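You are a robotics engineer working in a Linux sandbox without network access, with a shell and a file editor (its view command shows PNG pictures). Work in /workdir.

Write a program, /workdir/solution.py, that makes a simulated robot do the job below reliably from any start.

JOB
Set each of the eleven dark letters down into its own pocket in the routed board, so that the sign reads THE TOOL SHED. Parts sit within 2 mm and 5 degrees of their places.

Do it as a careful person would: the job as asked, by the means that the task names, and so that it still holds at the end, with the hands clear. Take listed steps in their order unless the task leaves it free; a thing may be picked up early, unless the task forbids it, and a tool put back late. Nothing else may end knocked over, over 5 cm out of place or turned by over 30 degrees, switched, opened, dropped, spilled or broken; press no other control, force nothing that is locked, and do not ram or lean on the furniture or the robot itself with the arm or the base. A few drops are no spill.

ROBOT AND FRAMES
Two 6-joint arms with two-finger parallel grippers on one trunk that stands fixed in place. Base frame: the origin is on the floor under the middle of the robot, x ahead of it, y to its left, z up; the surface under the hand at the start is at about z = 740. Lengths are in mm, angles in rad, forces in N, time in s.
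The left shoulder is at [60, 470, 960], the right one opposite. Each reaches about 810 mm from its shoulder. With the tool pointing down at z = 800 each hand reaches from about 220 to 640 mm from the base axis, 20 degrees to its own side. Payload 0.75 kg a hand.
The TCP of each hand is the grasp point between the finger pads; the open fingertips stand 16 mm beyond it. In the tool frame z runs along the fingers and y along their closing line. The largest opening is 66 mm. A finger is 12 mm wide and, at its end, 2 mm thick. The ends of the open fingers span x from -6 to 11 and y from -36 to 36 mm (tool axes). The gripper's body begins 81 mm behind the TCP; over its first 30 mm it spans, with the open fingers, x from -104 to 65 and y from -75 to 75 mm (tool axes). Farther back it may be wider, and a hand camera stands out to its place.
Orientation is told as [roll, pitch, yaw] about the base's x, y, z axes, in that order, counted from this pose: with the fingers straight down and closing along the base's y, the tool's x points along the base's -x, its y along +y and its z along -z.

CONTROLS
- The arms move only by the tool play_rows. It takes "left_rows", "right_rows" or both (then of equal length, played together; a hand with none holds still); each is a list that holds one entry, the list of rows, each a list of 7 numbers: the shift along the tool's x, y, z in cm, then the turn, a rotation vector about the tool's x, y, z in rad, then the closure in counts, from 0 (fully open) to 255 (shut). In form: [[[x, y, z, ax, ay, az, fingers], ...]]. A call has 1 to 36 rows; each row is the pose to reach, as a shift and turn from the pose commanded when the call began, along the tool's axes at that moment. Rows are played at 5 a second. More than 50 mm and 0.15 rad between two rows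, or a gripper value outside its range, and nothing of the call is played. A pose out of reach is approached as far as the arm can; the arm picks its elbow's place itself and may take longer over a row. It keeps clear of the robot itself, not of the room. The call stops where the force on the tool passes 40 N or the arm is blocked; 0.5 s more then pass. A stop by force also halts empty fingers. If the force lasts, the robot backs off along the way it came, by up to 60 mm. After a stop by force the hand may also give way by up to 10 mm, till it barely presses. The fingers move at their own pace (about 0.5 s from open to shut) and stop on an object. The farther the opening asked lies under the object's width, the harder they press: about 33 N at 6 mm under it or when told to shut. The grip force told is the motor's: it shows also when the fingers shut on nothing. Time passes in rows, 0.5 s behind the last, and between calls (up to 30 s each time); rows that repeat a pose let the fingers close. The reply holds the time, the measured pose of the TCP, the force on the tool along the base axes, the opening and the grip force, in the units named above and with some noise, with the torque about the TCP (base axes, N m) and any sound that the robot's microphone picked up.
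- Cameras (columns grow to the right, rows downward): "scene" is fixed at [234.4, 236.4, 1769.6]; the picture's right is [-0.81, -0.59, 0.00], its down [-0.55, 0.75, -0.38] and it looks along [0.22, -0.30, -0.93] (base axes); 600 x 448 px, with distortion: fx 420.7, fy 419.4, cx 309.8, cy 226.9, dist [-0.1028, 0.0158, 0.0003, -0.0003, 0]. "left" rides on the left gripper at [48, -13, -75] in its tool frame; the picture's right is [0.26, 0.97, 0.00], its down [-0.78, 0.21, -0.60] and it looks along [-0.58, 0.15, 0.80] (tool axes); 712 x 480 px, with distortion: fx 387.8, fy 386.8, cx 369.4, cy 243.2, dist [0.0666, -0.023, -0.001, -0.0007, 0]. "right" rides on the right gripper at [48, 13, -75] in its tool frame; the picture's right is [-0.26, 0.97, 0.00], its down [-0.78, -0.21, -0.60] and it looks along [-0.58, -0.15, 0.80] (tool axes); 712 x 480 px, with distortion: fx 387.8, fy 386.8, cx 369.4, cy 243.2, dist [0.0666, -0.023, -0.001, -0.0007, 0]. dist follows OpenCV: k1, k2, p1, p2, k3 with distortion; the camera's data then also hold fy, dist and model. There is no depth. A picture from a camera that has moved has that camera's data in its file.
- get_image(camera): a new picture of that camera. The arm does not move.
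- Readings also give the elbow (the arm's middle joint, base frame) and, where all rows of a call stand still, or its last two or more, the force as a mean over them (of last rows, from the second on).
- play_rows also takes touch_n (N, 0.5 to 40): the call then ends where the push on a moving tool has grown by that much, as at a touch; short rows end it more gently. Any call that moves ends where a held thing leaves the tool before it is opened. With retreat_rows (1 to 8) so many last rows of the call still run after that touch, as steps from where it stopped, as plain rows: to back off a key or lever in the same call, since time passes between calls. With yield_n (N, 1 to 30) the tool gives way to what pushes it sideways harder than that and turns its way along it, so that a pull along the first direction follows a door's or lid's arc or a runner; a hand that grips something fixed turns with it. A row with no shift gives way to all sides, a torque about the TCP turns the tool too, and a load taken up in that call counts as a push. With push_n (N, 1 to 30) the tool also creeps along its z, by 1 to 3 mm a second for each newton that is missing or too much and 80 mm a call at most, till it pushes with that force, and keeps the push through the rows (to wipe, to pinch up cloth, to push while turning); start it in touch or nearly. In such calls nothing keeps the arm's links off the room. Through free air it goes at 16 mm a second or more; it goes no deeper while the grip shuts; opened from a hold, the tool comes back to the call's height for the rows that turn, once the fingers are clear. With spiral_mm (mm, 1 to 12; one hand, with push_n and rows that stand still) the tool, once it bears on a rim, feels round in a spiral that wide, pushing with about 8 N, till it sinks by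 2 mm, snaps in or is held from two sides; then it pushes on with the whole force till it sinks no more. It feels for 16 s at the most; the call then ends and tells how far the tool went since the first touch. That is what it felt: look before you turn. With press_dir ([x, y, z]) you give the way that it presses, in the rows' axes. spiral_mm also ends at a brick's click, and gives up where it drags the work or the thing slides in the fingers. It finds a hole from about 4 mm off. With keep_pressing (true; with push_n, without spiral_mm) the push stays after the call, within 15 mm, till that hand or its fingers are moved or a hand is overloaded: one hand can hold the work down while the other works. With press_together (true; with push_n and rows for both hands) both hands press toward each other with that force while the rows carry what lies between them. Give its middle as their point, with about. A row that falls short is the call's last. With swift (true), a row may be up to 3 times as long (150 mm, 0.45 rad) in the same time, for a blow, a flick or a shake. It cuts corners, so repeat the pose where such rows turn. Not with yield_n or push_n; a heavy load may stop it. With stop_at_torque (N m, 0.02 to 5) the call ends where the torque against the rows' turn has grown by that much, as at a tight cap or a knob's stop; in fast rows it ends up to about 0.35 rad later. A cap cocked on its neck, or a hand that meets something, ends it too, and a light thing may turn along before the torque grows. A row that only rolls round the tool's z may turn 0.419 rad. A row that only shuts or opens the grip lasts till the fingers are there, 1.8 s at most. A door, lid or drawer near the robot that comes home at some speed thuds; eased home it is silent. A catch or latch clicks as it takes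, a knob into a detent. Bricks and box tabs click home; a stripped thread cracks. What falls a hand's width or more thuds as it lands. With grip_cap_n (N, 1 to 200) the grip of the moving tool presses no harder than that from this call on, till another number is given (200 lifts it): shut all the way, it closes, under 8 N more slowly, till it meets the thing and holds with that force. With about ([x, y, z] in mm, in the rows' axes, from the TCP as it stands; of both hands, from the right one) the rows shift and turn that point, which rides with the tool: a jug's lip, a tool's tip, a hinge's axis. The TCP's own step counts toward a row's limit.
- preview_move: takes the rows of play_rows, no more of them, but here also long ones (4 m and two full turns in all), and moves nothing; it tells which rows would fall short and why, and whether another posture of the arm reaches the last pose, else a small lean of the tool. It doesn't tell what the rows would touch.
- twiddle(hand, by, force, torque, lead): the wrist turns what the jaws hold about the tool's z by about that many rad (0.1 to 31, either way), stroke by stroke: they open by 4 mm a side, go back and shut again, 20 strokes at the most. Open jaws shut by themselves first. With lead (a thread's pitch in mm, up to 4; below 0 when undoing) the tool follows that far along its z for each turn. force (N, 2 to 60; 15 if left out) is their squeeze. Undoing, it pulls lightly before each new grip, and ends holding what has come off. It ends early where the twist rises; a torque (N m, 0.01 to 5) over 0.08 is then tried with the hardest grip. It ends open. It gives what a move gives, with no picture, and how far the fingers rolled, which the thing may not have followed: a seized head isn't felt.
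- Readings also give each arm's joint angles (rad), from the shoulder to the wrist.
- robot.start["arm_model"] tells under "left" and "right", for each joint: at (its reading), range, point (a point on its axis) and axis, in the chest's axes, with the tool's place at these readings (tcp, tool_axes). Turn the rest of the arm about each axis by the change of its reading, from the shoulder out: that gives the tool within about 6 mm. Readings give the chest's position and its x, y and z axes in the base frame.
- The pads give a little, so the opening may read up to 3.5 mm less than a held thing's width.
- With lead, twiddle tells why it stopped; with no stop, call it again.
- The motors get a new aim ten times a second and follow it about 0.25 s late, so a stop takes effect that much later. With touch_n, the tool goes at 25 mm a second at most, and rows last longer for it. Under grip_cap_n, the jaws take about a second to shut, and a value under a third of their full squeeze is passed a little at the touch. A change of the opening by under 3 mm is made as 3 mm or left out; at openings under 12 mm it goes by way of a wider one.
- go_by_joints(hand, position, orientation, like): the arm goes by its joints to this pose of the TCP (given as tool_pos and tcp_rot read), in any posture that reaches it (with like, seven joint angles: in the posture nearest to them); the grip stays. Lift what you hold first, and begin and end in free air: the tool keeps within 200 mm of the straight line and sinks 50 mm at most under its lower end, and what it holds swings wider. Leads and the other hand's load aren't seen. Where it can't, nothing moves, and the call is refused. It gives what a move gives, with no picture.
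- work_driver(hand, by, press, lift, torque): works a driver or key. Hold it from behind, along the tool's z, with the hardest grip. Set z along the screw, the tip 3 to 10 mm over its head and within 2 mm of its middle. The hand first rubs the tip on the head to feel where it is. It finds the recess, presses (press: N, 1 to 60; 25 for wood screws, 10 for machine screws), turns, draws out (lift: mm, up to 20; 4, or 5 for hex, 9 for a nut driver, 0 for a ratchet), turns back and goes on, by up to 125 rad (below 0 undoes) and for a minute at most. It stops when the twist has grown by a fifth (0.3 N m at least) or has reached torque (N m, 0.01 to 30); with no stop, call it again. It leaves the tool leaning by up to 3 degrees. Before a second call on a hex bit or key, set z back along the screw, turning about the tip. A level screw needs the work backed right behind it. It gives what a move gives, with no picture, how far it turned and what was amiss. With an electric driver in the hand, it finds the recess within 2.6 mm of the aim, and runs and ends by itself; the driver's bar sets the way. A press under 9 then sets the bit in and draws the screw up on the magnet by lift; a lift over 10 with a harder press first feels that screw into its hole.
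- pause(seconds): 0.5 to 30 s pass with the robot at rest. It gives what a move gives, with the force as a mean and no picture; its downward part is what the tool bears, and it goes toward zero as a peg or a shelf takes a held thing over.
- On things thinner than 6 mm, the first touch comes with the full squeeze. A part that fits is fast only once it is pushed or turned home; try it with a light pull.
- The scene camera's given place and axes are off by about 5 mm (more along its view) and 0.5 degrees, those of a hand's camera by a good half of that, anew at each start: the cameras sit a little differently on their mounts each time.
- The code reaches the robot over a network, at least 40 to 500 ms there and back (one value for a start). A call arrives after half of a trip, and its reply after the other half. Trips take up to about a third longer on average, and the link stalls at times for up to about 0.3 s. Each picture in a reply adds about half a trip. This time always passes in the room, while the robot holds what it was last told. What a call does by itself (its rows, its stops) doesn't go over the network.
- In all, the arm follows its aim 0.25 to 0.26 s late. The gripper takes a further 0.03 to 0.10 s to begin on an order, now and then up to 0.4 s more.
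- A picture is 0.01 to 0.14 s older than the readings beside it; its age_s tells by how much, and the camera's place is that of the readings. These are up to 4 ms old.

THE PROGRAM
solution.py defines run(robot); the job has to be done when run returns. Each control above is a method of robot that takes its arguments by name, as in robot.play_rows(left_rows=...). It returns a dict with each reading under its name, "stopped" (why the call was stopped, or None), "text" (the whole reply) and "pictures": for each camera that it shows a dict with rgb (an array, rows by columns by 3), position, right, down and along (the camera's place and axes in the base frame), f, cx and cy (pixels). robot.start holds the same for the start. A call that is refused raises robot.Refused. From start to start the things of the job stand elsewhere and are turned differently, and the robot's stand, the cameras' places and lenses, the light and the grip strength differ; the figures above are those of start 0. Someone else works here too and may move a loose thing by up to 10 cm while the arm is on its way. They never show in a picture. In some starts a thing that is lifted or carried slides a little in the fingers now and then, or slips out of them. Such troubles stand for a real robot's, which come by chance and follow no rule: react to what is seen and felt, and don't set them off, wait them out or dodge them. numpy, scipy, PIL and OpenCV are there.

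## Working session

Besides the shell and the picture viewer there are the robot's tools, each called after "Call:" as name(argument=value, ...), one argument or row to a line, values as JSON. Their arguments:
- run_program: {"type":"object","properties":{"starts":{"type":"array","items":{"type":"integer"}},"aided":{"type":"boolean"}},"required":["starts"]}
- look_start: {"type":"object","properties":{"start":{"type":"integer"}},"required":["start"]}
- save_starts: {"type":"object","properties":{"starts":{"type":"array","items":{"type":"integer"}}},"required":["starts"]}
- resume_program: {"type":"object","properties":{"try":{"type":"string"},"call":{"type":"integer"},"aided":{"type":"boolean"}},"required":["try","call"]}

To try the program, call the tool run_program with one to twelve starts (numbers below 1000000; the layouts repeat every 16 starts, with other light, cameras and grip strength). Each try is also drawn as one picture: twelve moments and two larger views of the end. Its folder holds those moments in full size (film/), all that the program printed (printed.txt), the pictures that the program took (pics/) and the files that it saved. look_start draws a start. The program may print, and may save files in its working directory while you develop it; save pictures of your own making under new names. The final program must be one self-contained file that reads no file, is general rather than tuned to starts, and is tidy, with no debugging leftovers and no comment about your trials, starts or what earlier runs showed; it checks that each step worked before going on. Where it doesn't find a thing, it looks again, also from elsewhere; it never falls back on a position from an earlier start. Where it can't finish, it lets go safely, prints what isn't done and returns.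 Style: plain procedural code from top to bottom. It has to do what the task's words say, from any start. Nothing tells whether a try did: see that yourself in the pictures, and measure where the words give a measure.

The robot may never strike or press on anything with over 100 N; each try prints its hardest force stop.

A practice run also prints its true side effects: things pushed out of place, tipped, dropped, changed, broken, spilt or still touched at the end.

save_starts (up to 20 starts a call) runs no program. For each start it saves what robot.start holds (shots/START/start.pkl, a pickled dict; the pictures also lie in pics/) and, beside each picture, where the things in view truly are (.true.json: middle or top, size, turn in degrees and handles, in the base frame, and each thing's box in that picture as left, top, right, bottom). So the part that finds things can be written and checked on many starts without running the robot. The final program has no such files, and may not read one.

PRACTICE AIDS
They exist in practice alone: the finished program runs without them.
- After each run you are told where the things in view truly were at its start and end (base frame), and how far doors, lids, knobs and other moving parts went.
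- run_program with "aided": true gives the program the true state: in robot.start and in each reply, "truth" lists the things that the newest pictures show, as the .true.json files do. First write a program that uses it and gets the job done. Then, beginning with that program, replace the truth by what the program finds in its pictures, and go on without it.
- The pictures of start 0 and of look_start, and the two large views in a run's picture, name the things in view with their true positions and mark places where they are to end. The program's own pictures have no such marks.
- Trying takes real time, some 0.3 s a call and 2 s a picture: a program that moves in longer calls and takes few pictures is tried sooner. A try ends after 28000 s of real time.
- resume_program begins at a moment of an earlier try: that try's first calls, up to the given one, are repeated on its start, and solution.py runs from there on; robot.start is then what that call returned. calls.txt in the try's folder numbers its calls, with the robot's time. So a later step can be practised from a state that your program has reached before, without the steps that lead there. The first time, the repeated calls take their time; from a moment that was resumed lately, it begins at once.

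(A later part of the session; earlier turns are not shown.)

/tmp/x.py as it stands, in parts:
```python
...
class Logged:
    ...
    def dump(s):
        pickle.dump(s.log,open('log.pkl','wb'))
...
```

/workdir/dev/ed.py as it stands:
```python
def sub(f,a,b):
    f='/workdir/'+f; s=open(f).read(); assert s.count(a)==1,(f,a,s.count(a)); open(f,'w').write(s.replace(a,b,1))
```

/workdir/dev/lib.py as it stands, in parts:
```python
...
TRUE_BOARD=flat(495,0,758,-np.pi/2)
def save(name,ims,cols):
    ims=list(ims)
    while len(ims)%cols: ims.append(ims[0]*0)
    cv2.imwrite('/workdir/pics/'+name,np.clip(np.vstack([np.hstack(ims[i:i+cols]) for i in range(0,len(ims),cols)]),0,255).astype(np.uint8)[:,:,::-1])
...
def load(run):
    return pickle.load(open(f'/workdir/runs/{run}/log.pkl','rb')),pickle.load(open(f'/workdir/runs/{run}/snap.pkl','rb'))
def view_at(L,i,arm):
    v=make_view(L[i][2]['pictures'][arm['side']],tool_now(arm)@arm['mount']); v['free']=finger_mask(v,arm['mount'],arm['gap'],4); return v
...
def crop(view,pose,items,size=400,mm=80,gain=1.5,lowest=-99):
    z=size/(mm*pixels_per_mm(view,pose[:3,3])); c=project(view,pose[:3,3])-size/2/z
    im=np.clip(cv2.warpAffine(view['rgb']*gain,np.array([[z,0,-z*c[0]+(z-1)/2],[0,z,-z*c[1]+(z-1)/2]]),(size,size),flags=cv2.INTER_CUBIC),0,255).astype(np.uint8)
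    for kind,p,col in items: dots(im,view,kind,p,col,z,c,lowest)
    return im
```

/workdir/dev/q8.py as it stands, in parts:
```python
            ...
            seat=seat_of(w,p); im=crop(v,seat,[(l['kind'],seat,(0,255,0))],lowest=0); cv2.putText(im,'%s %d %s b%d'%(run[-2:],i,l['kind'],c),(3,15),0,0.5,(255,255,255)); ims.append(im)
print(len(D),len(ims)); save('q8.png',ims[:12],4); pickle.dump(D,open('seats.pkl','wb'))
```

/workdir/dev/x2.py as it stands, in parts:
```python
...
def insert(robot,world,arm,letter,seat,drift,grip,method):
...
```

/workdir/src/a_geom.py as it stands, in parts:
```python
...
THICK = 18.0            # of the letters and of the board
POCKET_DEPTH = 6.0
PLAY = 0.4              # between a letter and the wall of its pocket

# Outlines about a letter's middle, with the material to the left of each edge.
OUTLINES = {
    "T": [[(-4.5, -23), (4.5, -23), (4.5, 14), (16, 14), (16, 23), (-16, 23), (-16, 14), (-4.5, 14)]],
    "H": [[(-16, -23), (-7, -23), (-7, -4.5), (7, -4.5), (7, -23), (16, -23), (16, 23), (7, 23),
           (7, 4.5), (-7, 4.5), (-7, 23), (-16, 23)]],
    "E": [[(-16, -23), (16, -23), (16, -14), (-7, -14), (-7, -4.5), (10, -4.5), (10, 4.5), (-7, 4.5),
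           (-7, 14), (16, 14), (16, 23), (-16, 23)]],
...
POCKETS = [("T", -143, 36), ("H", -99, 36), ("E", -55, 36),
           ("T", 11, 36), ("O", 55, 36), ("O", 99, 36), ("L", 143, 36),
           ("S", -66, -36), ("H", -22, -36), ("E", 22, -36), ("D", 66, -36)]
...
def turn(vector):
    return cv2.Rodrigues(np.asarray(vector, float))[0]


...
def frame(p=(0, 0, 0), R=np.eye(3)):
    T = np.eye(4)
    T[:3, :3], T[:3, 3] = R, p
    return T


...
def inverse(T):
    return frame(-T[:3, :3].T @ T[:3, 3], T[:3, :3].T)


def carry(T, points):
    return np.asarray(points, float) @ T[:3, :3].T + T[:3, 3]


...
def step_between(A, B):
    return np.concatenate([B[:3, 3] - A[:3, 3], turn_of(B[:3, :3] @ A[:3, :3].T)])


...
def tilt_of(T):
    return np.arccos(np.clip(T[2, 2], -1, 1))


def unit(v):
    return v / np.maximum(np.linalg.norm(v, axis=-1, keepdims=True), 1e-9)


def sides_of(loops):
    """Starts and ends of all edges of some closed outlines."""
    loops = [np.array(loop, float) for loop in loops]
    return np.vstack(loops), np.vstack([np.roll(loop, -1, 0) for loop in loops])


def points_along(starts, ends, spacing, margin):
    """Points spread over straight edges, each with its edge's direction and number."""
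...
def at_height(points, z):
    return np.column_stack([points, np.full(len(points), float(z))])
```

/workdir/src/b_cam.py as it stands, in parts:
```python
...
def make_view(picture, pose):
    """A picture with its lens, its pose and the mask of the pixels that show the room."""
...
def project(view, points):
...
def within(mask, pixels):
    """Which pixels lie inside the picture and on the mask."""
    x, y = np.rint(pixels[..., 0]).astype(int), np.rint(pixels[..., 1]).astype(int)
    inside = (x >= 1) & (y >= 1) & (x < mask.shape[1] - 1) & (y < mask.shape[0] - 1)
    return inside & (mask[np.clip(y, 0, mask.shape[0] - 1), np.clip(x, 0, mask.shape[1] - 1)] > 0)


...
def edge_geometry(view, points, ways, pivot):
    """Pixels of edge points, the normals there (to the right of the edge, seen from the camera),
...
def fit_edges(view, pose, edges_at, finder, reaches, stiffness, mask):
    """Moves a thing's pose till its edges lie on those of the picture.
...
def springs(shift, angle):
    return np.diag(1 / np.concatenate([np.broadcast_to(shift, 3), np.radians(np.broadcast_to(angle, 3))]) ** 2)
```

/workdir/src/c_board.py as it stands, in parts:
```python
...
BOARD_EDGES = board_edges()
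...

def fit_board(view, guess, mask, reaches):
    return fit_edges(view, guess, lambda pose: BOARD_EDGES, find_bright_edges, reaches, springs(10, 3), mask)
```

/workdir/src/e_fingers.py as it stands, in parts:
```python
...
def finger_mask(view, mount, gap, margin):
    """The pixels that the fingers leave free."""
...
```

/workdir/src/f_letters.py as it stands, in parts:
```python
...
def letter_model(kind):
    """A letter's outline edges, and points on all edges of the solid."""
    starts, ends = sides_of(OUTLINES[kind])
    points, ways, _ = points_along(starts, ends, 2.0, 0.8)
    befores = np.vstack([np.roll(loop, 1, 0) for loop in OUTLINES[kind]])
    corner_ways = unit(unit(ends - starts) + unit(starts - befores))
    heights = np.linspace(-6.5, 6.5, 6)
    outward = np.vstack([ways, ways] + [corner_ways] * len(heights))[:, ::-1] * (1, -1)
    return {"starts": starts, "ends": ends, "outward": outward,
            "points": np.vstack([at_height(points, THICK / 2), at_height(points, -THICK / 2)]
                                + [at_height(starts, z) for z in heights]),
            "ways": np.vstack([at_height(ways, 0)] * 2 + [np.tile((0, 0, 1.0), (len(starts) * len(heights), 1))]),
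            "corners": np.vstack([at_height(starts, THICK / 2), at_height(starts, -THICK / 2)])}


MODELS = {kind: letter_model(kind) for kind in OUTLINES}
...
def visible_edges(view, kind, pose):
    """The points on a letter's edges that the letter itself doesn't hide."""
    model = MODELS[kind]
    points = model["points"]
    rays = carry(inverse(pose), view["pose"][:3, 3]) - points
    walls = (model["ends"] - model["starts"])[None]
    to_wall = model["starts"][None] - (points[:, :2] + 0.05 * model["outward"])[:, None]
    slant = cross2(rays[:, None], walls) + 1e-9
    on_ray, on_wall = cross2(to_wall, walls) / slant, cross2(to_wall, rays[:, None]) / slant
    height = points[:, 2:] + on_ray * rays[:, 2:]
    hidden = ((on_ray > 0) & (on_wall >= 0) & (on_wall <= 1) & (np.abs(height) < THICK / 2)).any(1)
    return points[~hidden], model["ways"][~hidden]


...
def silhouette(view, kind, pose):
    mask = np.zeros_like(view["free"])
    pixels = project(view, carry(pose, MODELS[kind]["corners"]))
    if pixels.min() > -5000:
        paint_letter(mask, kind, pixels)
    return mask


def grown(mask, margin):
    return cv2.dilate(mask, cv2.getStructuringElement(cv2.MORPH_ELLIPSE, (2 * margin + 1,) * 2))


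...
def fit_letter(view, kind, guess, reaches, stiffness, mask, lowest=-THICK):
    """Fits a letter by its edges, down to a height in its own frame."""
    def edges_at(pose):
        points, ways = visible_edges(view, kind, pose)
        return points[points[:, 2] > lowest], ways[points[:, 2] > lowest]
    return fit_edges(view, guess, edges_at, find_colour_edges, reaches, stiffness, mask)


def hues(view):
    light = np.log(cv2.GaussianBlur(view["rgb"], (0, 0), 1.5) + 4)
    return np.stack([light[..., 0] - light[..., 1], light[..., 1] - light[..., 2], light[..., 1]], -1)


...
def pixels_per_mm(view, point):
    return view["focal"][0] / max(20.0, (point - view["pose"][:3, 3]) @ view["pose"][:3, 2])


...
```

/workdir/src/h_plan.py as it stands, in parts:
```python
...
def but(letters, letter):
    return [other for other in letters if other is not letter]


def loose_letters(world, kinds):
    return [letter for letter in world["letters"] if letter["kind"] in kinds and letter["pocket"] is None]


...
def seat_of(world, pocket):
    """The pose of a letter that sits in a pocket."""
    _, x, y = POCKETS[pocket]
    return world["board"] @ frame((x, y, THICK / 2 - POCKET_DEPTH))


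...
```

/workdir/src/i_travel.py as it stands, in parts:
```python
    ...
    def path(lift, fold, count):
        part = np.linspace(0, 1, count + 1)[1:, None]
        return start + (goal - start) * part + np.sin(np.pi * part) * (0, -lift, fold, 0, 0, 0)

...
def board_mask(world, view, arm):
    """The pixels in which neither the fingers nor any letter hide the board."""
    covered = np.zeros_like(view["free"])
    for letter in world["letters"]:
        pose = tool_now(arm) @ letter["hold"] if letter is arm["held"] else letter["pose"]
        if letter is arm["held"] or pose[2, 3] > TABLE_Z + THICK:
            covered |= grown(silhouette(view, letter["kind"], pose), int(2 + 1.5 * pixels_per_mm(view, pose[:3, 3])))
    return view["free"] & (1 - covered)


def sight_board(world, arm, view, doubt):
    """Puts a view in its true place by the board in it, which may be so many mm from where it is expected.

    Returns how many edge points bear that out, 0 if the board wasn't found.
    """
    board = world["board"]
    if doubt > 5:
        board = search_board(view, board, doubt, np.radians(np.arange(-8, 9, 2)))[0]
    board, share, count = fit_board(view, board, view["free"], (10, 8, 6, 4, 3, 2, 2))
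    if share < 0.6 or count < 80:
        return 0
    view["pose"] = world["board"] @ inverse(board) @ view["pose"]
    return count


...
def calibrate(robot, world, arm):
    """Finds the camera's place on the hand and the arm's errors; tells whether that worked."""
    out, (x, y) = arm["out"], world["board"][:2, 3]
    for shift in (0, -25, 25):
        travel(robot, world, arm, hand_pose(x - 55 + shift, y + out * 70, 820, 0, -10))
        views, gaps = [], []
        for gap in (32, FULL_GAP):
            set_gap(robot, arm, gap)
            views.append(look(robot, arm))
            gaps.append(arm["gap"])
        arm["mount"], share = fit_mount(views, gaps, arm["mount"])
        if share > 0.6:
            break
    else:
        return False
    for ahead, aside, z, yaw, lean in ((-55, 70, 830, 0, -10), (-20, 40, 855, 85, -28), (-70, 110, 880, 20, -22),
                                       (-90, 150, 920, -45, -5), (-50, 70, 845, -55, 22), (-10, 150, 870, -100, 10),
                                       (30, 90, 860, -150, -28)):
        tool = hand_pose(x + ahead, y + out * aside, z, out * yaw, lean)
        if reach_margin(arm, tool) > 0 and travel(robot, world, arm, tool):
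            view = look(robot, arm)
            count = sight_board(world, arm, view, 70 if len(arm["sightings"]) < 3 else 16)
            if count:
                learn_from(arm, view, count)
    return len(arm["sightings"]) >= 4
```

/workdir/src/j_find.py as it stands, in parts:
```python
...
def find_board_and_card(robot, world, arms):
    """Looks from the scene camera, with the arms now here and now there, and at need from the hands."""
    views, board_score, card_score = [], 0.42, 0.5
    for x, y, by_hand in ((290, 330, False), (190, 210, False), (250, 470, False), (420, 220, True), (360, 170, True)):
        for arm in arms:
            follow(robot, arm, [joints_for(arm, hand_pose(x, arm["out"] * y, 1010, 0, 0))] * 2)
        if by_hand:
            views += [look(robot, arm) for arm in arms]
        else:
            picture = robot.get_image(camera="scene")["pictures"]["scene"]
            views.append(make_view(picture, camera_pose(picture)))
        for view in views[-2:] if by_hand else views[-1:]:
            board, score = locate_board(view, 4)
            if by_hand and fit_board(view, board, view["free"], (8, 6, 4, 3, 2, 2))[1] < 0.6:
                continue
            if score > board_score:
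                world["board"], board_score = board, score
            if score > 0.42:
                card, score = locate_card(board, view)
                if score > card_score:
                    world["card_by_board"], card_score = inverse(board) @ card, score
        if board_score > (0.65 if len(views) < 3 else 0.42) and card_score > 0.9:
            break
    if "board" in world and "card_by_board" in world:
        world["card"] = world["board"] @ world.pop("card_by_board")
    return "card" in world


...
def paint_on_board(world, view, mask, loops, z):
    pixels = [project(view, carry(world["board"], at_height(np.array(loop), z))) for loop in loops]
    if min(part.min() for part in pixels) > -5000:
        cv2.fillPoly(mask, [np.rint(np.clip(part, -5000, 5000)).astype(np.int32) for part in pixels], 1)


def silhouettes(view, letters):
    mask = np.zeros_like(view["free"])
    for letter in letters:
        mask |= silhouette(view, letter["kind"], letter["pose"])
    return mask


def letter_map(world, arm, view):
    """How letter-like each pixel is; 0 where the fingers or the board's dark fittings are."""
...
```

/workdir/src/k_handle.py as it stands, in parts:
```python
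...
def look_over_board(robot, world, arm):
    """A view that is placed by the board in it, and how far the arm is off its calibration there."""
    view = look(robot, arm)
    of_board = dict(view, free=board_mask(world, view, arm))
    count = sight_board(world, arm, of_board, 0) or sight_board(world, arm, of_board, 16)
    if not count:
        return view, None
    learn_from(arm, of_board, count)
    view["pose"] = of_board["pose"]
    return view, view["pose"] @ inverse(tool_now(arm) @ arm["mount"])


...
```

```bash
cd /workdir/dev && cat > r1.py <<'EOF'
from lib import *
D=pickle.load(open('seats.pkl','rb'))
ims=[]
for run,i,p,w,arm,v,l,c in D[::4][:8]:
    seat=seat_of(w,p); im=crop(v,seat,[(l['kind'],seat,(0,255,0))],size=480,mm=66,gain=1.8); cv2.putText(im,'%s %d %s b%d s%.1f'%(run[-2:],i,l['kind'],c,pixels_per_mm(v,seat[:3,3])),(3,15),0,0.5,(255,255,255)); ims.append(im)
save('r1.png',ims,4)
EOF
python3 r1.py
```

```text
(no output)
```

View /workdir/pics/r1.png

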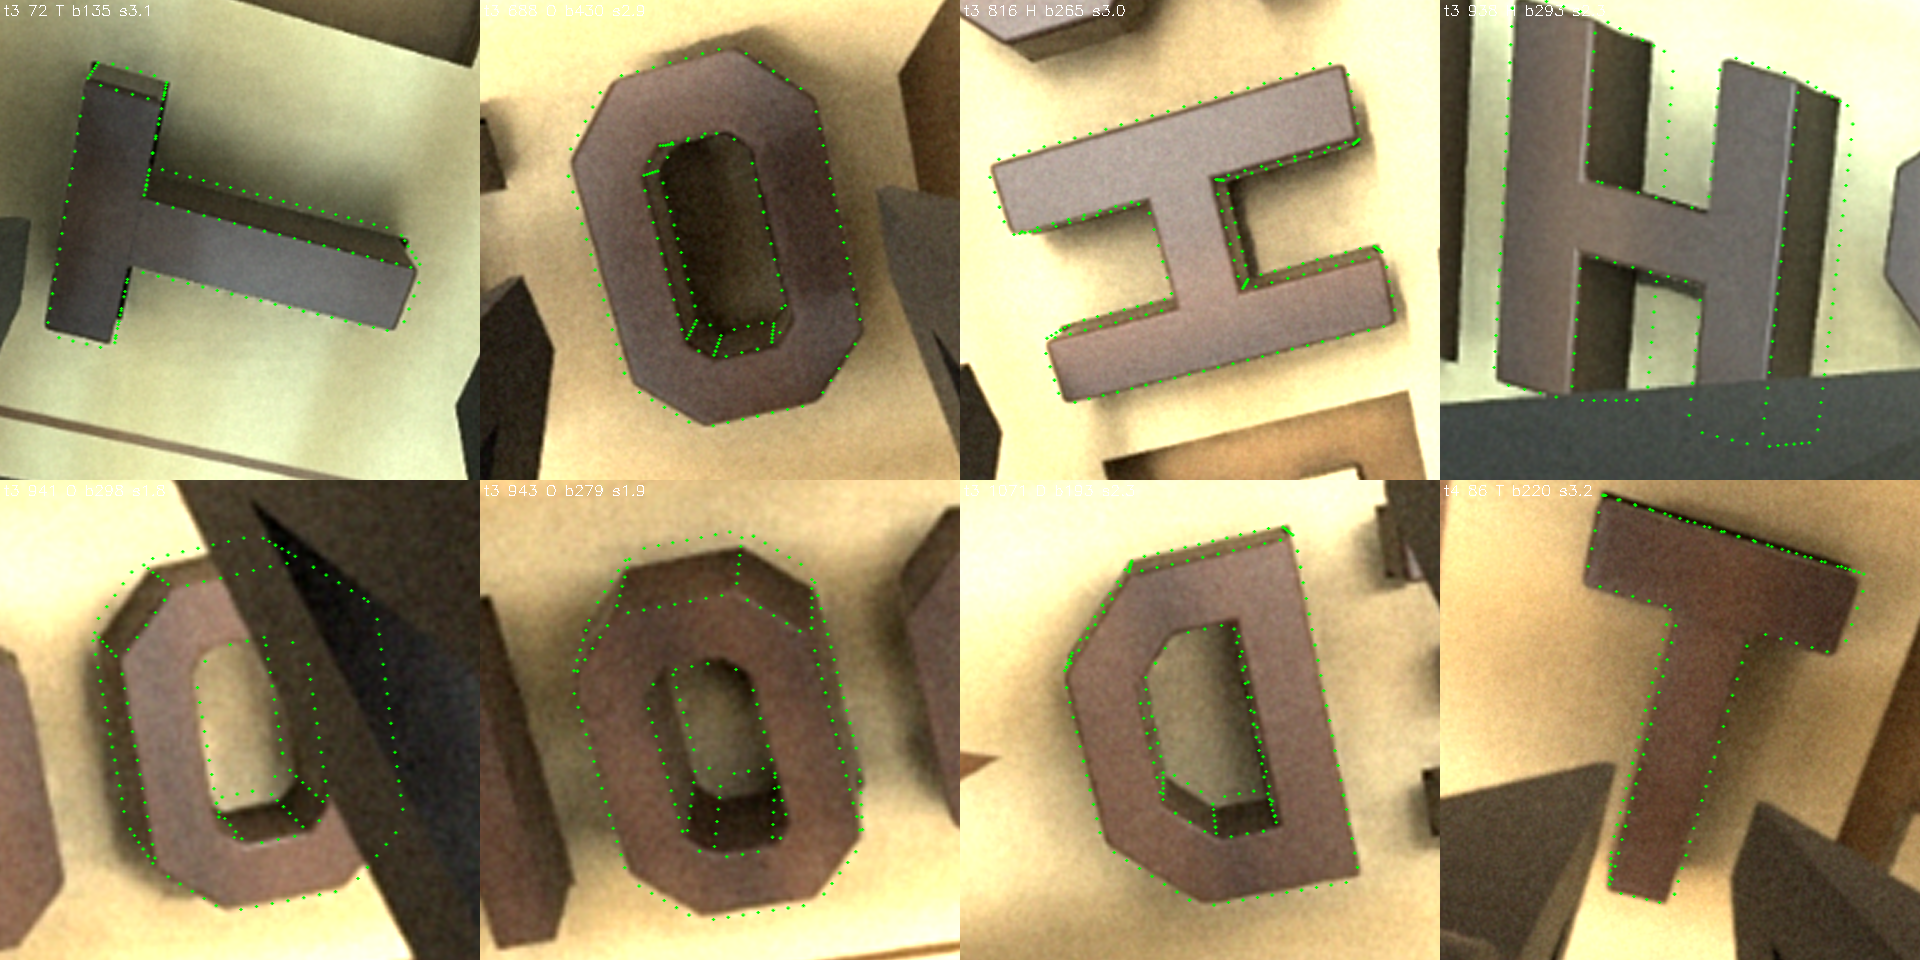

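```bash
cd /workdir/dev && cat > r2.py <<'EOF'
from lib import *
D=pickle.load(open('seats.pkl','rb'))
BASE={k:m['points'].copy() for k,m in MODELS.items()}
def setm(ins,dz):
    for k,m in MODELS.items():
        P=BASE[k].copy(); P[:,:2]-=ins*m['outward']; P[:,2]-=dz*(P[:,2]>8.9); m['shape']=P
def vis(view,kind,pose):
    m=MODELS[kind]; P,W=visible_edges(view,kind,pose)
    idx=[np.where((m['points']==p).all(1))[0][0] for p in P]; P=m['shape'][idx]; k=P[:,2]>0
    return P[k],W[k]
def test(w,arm,view,letter,seat):
    kind=letter['kind']; own, scale = silhouette(view, kind, seat), pixels_per_mm(view, seat[:3, 3])
    mask = view["free"] & (1 - grown(silhouettes(view, but(w["letters"], letter)) & (1 - own), 1))
    E=vis(view,kind,seat)
    p,s,n=fit_edges(view,seat,lambda p:E,find_colour_edges,[max(2,round(scale*m)) for m in (1.0,0.6,0.5)],springs((0.25,0.25,0.15),(0.15,0.15,0.5)),mask)
    p2,s2,n2=fit_edges(view,seat,lambda p:E,find_colour_edges,[max(2,round(scale*m)) for m in (3,2.2,1.5,1,0.6,0.5)],springs(3,4),mask)
    return s,s2,n,*step_between(seat,p2)[:3],np.degrees(tilt_of(p2))
if __name__=='__main__':
  for ins,dz in ((0,0),(0.15,0),(0.3,0),(0.45,0),(0,0.5),(0.15,0.5),(0.3,0.5),(0.15,1)):
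    setm(ins,dz)
    R=np.array([test(w,arm,v,l,seat_of(w,p)) for run,i,p,w,arm,v,l,c in D if c]); R=R[R[:,2]>=45]
    q=[0,10,50,90,100]
    print(ins,dz,'stiff',np.percentile(R[:,0],q),'free',np.median(R[:,1]).round(2),'z',np.percentile(R[:,5],q),'tilt',np.percentile(R[:,6],q))
EOF
python3 r2.py
```

```text
0 0 stiff [0.45 0.55 0.66 0.77 0.86] free 0.74 z [-3.99 -2.63 -0.71  0.75  1.  ] tilt [0.25 0.39 2.24 5.02 8.91]
0.15 0 stiff [0.55 0.62 0.7  0.82 0.92] free 0.75 z [-2.98 -1.53  0.15  1.92  4.46] tilt [0.16 0.57 2.63 5.38 8.29]
0.3 0 stiff [0.43 0.59 0.72 0.79 0.84] free 0.76 z [-1.27 -0.28  1.1   2.93  4.6 ] tilt [0.13 0.51 2.39 4.46 7.27]
0.45 0 stiff [0.38 0.51 0.64 0.74 0.87] free 0.7 z [0.13 0.52 1.5  3.99 5.7 ] tilt [0.14 0.82 1.74 4.91 6.39]
0 0.5 stiff [0.46 0.58 0.67 0.8  0.9 ] free 0.74 z [-3.63 -2.26 -0.29  1.24  1.6 ] tilt [0.19 0.44 2.24 4.84 8.59]
0.15 0.5 stiff [0.51 0.62 0.71 0.83 0.93] free 0.75 z [-2.67 -1.01  0.57  2.22  2.9 ] tilt [0.16 0.53 2.53 5.13 7.67]
0.3 0.5 stiff [0.41 0.56 0.72 0.8  0.83] free 0.76 z [-1.08  0.05  1.6   3.54  5.14] tilt [0.21 0.55 2.44 4.19 7.29]
0.15 1 stiff [0.45 0.59 0.72 0.82 0.93] free 0.75 z [-2.67 -0.7   1.13  2.69  3.38] tilt [0.11 0.55 2.36 5.26 7.66]
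```

```bash
cd /workdir && python3 - <<'EOF'
import sys; sys.path.insert(0,'dev')
from ed import sub
sub('src/f_letters.py','''    return {"starts": starts, "ends": ends, "outward": outward,
            "points": np.vstack([at_height(points, THICK / 2), at_height(points, -THICK / 2)]
                                + [at_height(starts, z) for z in heights]),
''','''    points = np.vstack([at_height(points, THICK / 2), at_height(points, -THICK / 2)]
                       + [at_height(starts, z) for z in heights])
    return {"starts": starts, "ends": ends, "outward": outward, "points": points - ROUNDING * at_height(outward, 0),
''')
sub('src/f_letters.py','''(points[:, :2] + 0.05 * model["outward"])''','''(points[:, :2] + (ROUNDING + 0.05) * model["outward"])''')
sub('src/a_geom.py','''PLAY = 0.4              # between a letter and the wall of its pocket
''','''PLAY = 0.4              # between a letter and the wall of its pocket
ROUNDING = 0.2          # a letter's edges show this much inside its outline
''')
EOF
cd dev && cat > r3.py <<'EOF'
from lib import *
O=[]
for run in ('014_start3','014_start4'):
    L,S=load(run); seen=set(); last=-1
    for tag,i,(w,arm) in S:
        if tag=='hold' or i==last or L[i][0]!='get_image' or arm['held']: continue
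        last=i; v=view_at(L,i,arm); key=tuple(np.round(v['pose'][:3,3]/15))
        T=[t for t in L[i][2]['truth'] if 'letter' in t['name']]
        st=[any(abs(t['centre'][2]-761)<1.5 and np.linalg.norm(np.array(t['centre'][:2])-carry(TRUE_BOARD,(x,y,0))[:2])<3 for t in T) for k,x,y in POCKETS]
        key+=tuple(st)
        if key in seen: continue
        seen.add(key)
        if within(v['free'],project(v,carry(w['board'],BOARD_EDGES[0]))).sum()<100: continue
        w=dict(w,letters=[dict(kind=POCKETS[p][0],pose=seat_of(w,p),pocket=p) for p in range(11) if st[p]])
        vb=dict(v,free=board_mask(w,v,arm)); c=sight_board(w,arm,vb,0) or sight_board(w,arm,vb,16)
        if not c: continue
        v['pose']=vb['pose']; O.append((run,i,w,{k:x for k,x in arm.items()},st,v['pose'],L[i][2]['pictures'][arm['side']]))
print(len(O)); pickle.dump(O,open('seats2.pkl','wb'))
EOF
python3 r3.py
```

```text
204
```

```bash
cd /workdir/dev && cat > r4.py <<'EOF'
from lib import *
O=pickle.load(open('seats2.pkl','rb'))
def test(w,view,hue,kind,seat,others,lk):
    own, scale = silhouette(view, kind, seat), pixels_per_mm(view, seat[:3, 3])
    if scale<1.2: return None
    mask = view["free"] & (1 - grown(others & (1 - own), 1))
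    p,s,n=fit_letter(view,kind,seat,[max(2,round(scale*m)) for m in (1.0,0.6,0.5)],springs((0.3,0.3,0.15),(0.15,0.15,0.6)),mask,8)
    N=len(points_along(*sides_of(OUTLINES[kind]),2.0,0.8)[0])
    if n<0.6*N: return None
    top=np.zeros_like(own); paint_on_board(dict(board=seat),view,top,OUTLINES[kind],9); top=(1-grown(1-top,2))&mask
    ring=grown(own,int(6*scale))&(1-grown(own,int(2*scale)))&mask
    d=np.median(hue[top>0],0)-np.median(hue[ring>0],0)
    ray=unit(view['pose'][:3,3]-seat[:3,3])
    return s,*d,lk[top>0].mean(),scale,np.degrees(np.arccos(ray[2]))
def tilt(ax,ang,e): return frame(e,turn(np.array(ax)*np.radians(ang)))@frame(-np.array(e,float))
N={'ok':np.eye(4),'up3':frame((0,0,3)),'up6':frame((0.8,0,6)),'up6b':frame((0,-1,6)),'tx':tilt((1,0,0),7,(0,-23,-9)),'ty':tilt((0,1,0),10,(16,0,-9))}
R={k:[] for k in list(N)+['empty']}; I=[]
for run,i,w,arm,st,pose,pic in O:
    v=make_view(pic,pose); v['free']=finger_mask(v,arm['mount'],arm['gap'],4); hue=hues(v); lk=letter_map(w,arm,v)
    for p in range(11):
        others=silhouettes(v,[l for l in w['letters'] if l['pocket']!=p])
        for k in (N if st[p] else ['empty']):
            r=test(w,v,hue,POCKETS[p][0],seat_of(w,p)@inverse(N.get(k,np.eye(4))),others,lk)
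            if r is None: break
            R[k].append(r)
            if k=='ok': I.append((run,i,p))
pickle.dump((R,I),open('r4.pkl','wb'))
q=[0,2,10,50,90,98,100]
for k,r in R.items():
    r=np.array(r); print(k,len(r),'share',np.percentile(r[:,0],q))
    for lo,hi in ((0,15),(15,28),(28,90)):
        m=(r[:,6]>=lo)&(r[:,6]<hi)
        if m.any(): print('     angle',lo,hi,m.sum(),np.percentile(r[m,0],q))
    if k in('ok','empty'):
        for j,n in ((1,'red'),(2,'yellow'),(3,'light'),(4,'lk')): print('   ',n,np.percentile(r[:,j],q))
EOF
python3 r4.py
```

```text
ok 755 share [0.02 0.39 0.71 0.85 0.91 0.94 0.98]
     angle 0 15 32 [0.52 0.54 0.61 0.7  0.81 0.84 0.85]
     angle 15 28 149 [0.08 0.58 0.69 0.83 0.9  0.95 0.96]
     angle 28 90 574 [0.02 0.34 0.74 0.86 0.92 0.94 0.98]
    red [-0.02  0.02  0.05  0.11  0.15  0.17  0.19]
    yellow [-0.24 -0.21 -0.18 -0.13 -0.08 -0.06 -0.01]
    light [-1.06 -0.99 -0.92 -0.8  -0.57 -0.36 -0.15]
    lk [-0.48  0.53  0.68  0.83  0.93  0.96  0.99]
up3 754 share [0.01 0.03 0.18 0.64 0.85 0.89 0.94]
     angle 0 15 33 [0.31 0.33 0.43 0.59 0.74 0.82 0.83]
     angle 15 28 157 [0.06 0.18 0.34 0.73 0.87 0.9  0.94]
     angle 28 90 564 [0.01 0.03 0.15 0.6  0.85 0.89 0.93]
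up6 751 share [0.01 0.07 0.13 0.29 0.55 0.67 0.9 ]
     angle 0 15 34 [0.27 0.29 0.34 0.45 0.59 0.7  0.85]
     angle 15 28 161 [0.01 0.09 0.18 0.37 0.66 0.86 0.9 ]
     angle 28 90 556 [0.03 0.07 0.12 0.24 0.5  0.6  0.74]
up6b 748 share [0.02 0.08 0.12 0.27 0.54 0.72 0.91]
     angle 0 15 33 [0.19 0.24 0.32 0.4  0.6  0.7  0.84]
     angle 15 28 157 [0.1  0.11 0.2  0.38 0.67 0.8  0.86]
     angle 28 90 558 [0.02 0.07 0.11 0.24 0.47 0.6  0.91]
tx 747 share [0.04 0.13 0.19 0.35 0.58 0.67 0.78]
     angle 0 15 31 [0.26 0.28 0.3  0.42 0.56 0.63 0.69]
     angle 15 28 152 [0.07 0.18 0.24 0.43 0.63 0.66 0.78]
     angle 28 90 564 [0.04 0.13 0.18 0.33 0.54 0.67 0.72]
ty 741 share [0.01 0.08 0.14 0.35 0.51 0.62 0.72]
     angle 0 15 30 [0.06 0.08 0.14 0.22 0.43 0.56 0.57]
     angle 15 28 149 [0.07 0.09 0.14 0.36 0.54 0.65 0.67]
     angle 28 90 562 [0.01 0.08 0.15 0.36 0.5  0.62 0.72]
empty 206 share [0.02 0.03 0.07 0.18 0.3  0.45 0.49]
     angle 0 15 5 [0.1  0.11 0.13 0.21 0.26 0.29 0.29]
     angle 15 28 46 [0.02 0.03 0.05 0.14 0.29 0.34 0.43]
     angle 28 90 155 [0.02 0.04 0.07 0.18 0.32 0.47 0.49]
    red [-0.01 -0.    0.01  0.03  0.1   0.12  0.14]
    yellow [-0.03 -0.01  0.01  0.03  0.07  0.09  0.11]
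    light [-0.89 -0.8  -0.71 -0.29 -0.02  0.02  0.06]
    lk [-1.   -1.   -1.   -1.   -1.   -0.98 -0.95]
```

```bash
cd /workdir/dev && cat > r5.py <<'EOF'
from lib import *
O={(o[0],o[1]):o for o in pickle.load(open('seats2.pkl','rb'))}; R,I=pickle.load(open('r4.pkl','rb'))
r=np.array(R['ok']); ims=[]; seen=set()
for j in np.argsort(r[:,0])[:40]:
    run,i,p=I[j]; _,_,w,arm,st,pose,pic=O[run,i]; v=make_view(pic,pose); seat=seat_of(w,p)
    print(run,i,p,r[j])
    if (run,i) in seen or len(ims)>=12: continue
    seen.add((run,i))
    im=crop(v,seat,[(POCKETS[p][0],seat,(0,255,0))],size=330,mm=90,gain=1.3,lowest=8); cv2.putText(im,'%s %d p%d %.2f'%(run[-2:],i,p,r[j,0]),(3,15),0,0.5,(255,0,0)); ims.append(im)
save('r5.png',ims,4)
EOF
python3 r5.py | head -30
```

```text
014_start4 520 10 [ 0.02  0.12 -0.05 -0.61  0.01  1.29 36.  ]
014_start3 1076 1 [ 0.08  0.01 -0.03 -0.62 -0.48  2.18 26.9 ]
014_start3 948 1 [ 0.09  0.01 -0.02 -0.67 -0.47  2.41 30.29]
014_start3 1016 10 [ 0.11  0.14 -0.06 -0.86  0.26  1.78 39.14]
014_start3 1076 0 [ 0.15  0.03 -0.03 -0.52 -0.19  2.17 19.43]
014_start3 1016 9 [ 0.16  0.12 -0.09 -0.59  0.6   1.73 37.95]
014_start4 494 10 [ 0.24  0.13 -0.09 -0.77  0.72  2.24 32.36]
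014_start3 1142 2 [ 0.25  0.1  -0.11 -0.93  0.16  1.52 46.96]
014_start3 1137 10 [ 0.26  0.03 -0.2  -0.46  0.88  2.03 34.83]
014_start4 520 9 [ 0.27  0.12 -0.08 -0.79  0.18  1.27 39.34]
014_start3 948 0 [ 0.28  0.02 -0.01 -0.5  -0.23  2.4  22.56]
014_start3 1142 1 [ 0.28  0.1  -0.13 -0.95  0.33  1.62 40.31]
014_start4 492 4 [ 0.3   0.14 -0.09 -0.75  0.85  2.03 38.44]
014_start4 568 4 [ 0.31  0.14 -0.1  -0.75  0.84  2.01 38.31]
014_start3 898 7 [ 0.31  0.12 -0.13 -0.87  0.73  1.79 39.63]
014_start3 962 10 [ 0.39  0.14 -0.09 -0.78  0.66  1.64 32.32]
014_start3 1173 10 [ 0.46  0.03 -0.19 -0.46  0.88  2.01 34.35]
014_start3 952 1 [ 0.47  0.1  -0.15 -0.84  0.85  2.2  35.9 ]
014_start3 1112 7 [ 0.48  0.11 -0.13 -0.86  0.55  1.62 38.02]
014_start3 962 3 [ 0.5   0.11 -0.11 -0.9   0.51  1.41 42.83]
014_start3 983 6 [ 0.52  0.15 -0.07 -0.79  0.83  1.59 42.12]
014_start3 1093 10 [ 0.52  0.09 -0.13 -0.52  0.91  1.39  8.8 ]
014_start3 1135 2 [ 0.55  0.12 -0.12 -0.82  0.54  1.49 45.46]
014_start4 124 2 [ 0.56  0.03 -0.21 -0.57  0.89  3.03  6.15]
014_start3 972 2 [ 0.57  0.13 -0.12 -0.97  0.61  1.47 45.75]
014_start4 373 8 [ 0.59  0.01 -0.2  -0.34  0.7   3.28  8.96]
014_start3 1112 8 [ 0.59  0.1  -0.12 -0.83  0.81  1.63 38.28]
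014_start4 517 1 [ 0.59  0.11 -0.14 -0.87  0.68  1.69 34.44]
014_start4 373 3 [ 0.59  0.13 -0.13 -0.77  0.95  3.26 24.29]
014_start3 874 3 [ 0.6   0.12 -0.13 -0.79  0.86  3.21 24.53]
```

View /workdir/pics/r5.png

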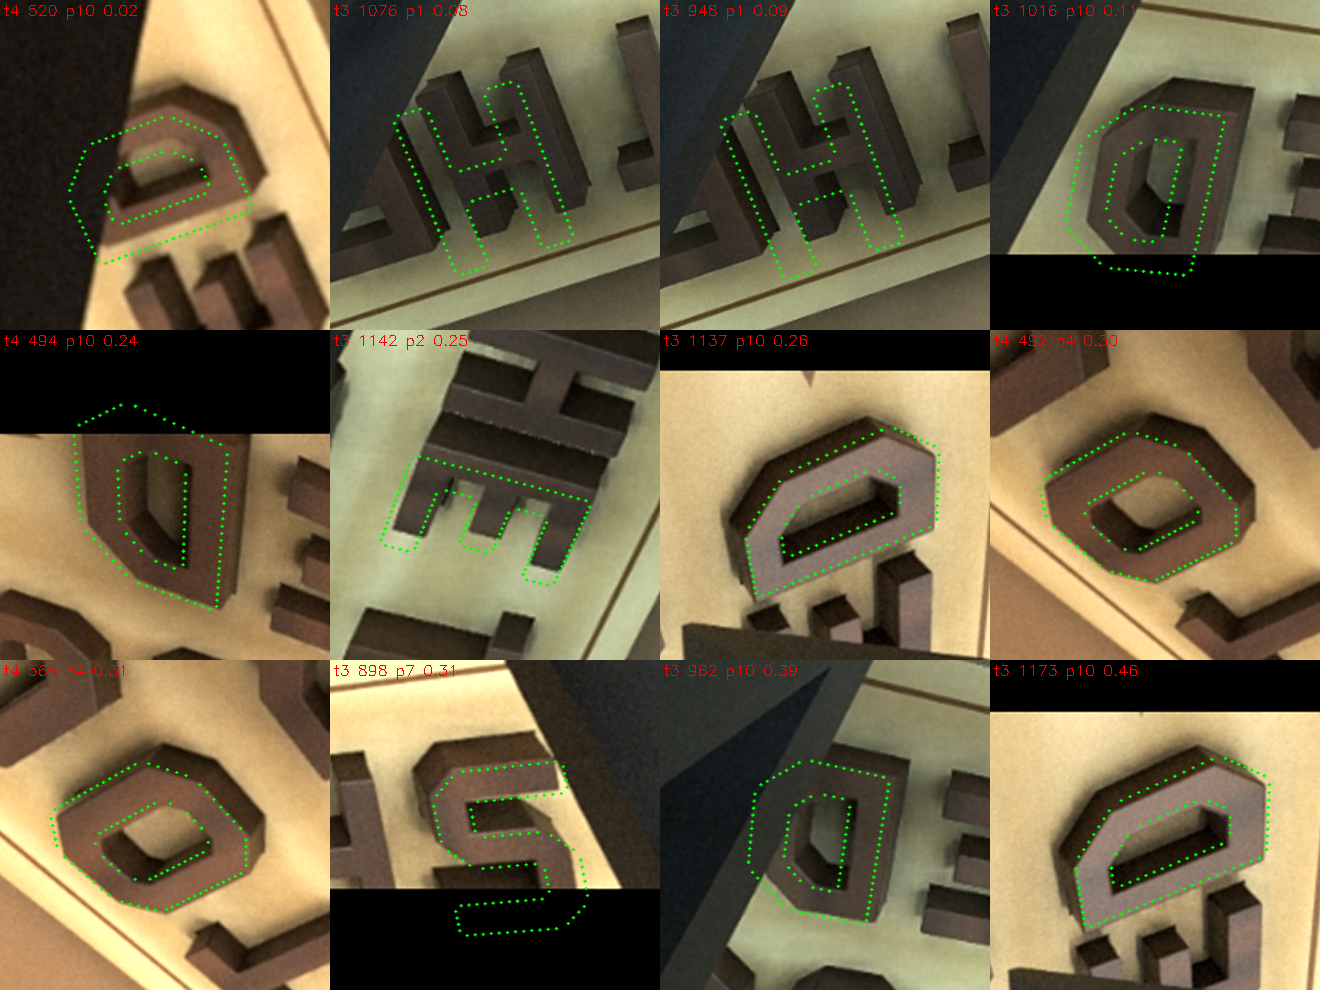

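```bash
cd /workdir && python3 - <<'EOF'
import sys; sys.path.insert(0,'dev')
from ed import sub
sub('src/c_board.py','''def fit_board(view, guess, mask, reaches):
    return fit_edges(view, guess, lambda pose: BOARD_EDGES, find_bright_edges, reaches, springs(10, 3), mask)
''','''def fit_board(view, guess, edges):
    return fit_edges(view, guess, lambda pose: edges, find_bright_edges, (10, 8, 6, 4, 3, 2, 2), springs(10, 3), view["free"])
''')
sub('src/j_find.py','''fit_board(view, board, view["free"], (8, 6, 4, 3, 2, 2))[1]''','''fit_board(view, board, BOARD_EDGES)[1]''')
sub('src/j_find.py','''def silhouettes(view, letters):
    mask = np.zeros_like(view["free"])
    for letter in letters:
        mask |= silhouette(view, letter["kind"], letter["pose"])
    return mask


''','')
sub('src/f_letters.py','''def grown(mask, margin):''','''def silhouettes(view, letters):
    mask = np.zeros_like(view["free"])
    for letter in letters:
        mask |= silhouette(view, letter["kind"], letter["pose"])
    return mask


def grown(mask, margin):''')
sub('src/i_travel.py','''    """The pixels in which neither the fingers nor any letter hide the board."""
    covered = np.zeros_like(view["free"])
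    for letter in world["letters"]:
''','''    """The pixels in which neither the fingers nor a loose letter hide the board."""
    covered = np.zeros_like(view["free"])
    for letter in loose_letters(world, OUTLINES):
''')
sub('src/i_travel.py','''def sight_board(world, arm, view, doubt):''','''def sign_edges(world, view):
    """Like the board's edges, but where a letter sits, its outline against the board stands for its pocket."""
    seated = [letter for letter in world["letters"] if letter["pocket"] is not None]
    covered = grown(silhouettes(view, seated), 4)
    shown = ~within(covered, project(view, carry(world["board"], BOARD_EDGES[0])))
    parts = [(BOARD_EDGES[0][shown], BOARD_EDGES[1][shown])]
    for letter in seated:
        pose, on_board = letter["pose"], inverse(world["board"]) @ letter["pose"]
        points, ways = (part[::2] for part in visible_edges(view, letter["kind"], pose))
        pixels, normals, _ = edge_geometry(view, carry(pose, points), ways @ pose[:3, :3].T, 0)
        shown = (points[:, 2] == THICK / 2) & within(1 - covered, pixels + 7 * normals)
        parts.append((carry(on_board, points[shown]), ways[shown] @ on_board[:3, :3].T))
    return tuple(np.vstack(part) for part in zip(*parts))


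def sight_board(world, view, doubt):''')
sub('src/i_travel.py','''fit_board(view, board, view["free"], (10, 8, 6, 4, 3, 2, 2))''','''fit_board(view, board, sign_edges(world, view))''')
sub('src/i_travel.py','''sight_board(world, arm, view, 70''','''sight_board(world, view, 70''')
sub('src/k_handle.py','''sight_board(world, arm, of_board, 0) or sight_board(world, arm, of_board, 16)''','''sight_board(world, of_board, 0) or sight_board(world, of_board, 16)''')
EOF
cd dev && sed -i 's/sight_board(w,arm,vb,0) or sight_board(w,arm,vb,16)/sight_board(w,vb,0) or (print("FALLBACK",run,i) or sight_board(w,vb,16))/' r3.py && python3 r3.py && python3 r4.py | grep -v angle
```

```text
FALLBACK 014_start3 938
FALLBACK 014_start3 948
FALLBACK 014_start3 1066
FALLBACK 014_start3 1076
FALLBACK 014_start3 1145
FALLBACK 014_start3 1183
FALLBACK 014_start4 88
FALLBACK 014_start4 400
FALLBACK 014_start4 515
205
ok 756 share [0.51 0.65 0.74 0.86 0.92 0.95 0.98]
    red [-0.02  0.02  0.06  0.11  0.15  0.17  0.19]
    yellow [-0.24 -0.21 -0.18 -0.14 -0.09 -0.06 -0.03]
    light [-1.06 -0.99 -0.92 -0.81 -0.57 -0.36 -0.15]
    lk [0.25 0.63 0.73 0.86 0.94 0.97 0.99]
up3 753 share [0.01 0.03 0.15 0.6  0.84 0.89 0.93]
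up6 753 share [0.01 0.08 0.13 0.29 0.54 0.65 0.88]
up6b 750 share [0.01 0.08 0.12 0.26 0.52 0.66 0.86]
tx 749 share [0.06 0.12 0.2  0.35 0.57 0.67 0.81]
ty 744 share [0.01 0.08 0.13 0.35 0.5  0.61 0.73]
empty 206 share [0.02 0.03 0.07 0.18 0.3  0.45 0.49]
    red [-0.01 -0.    0.01  0.03  0.1   0.12  0.14]
    yellow [-0.03 -0.01  0.01  0.03  0.07  0.09  0.11]
    light [-0.89 -0.8  -0.71 -0.29 -0.02  0.02  0.06]
    lk [-1.   -1.   -1.   -1.   -1.   -0.98 -0.95]
```

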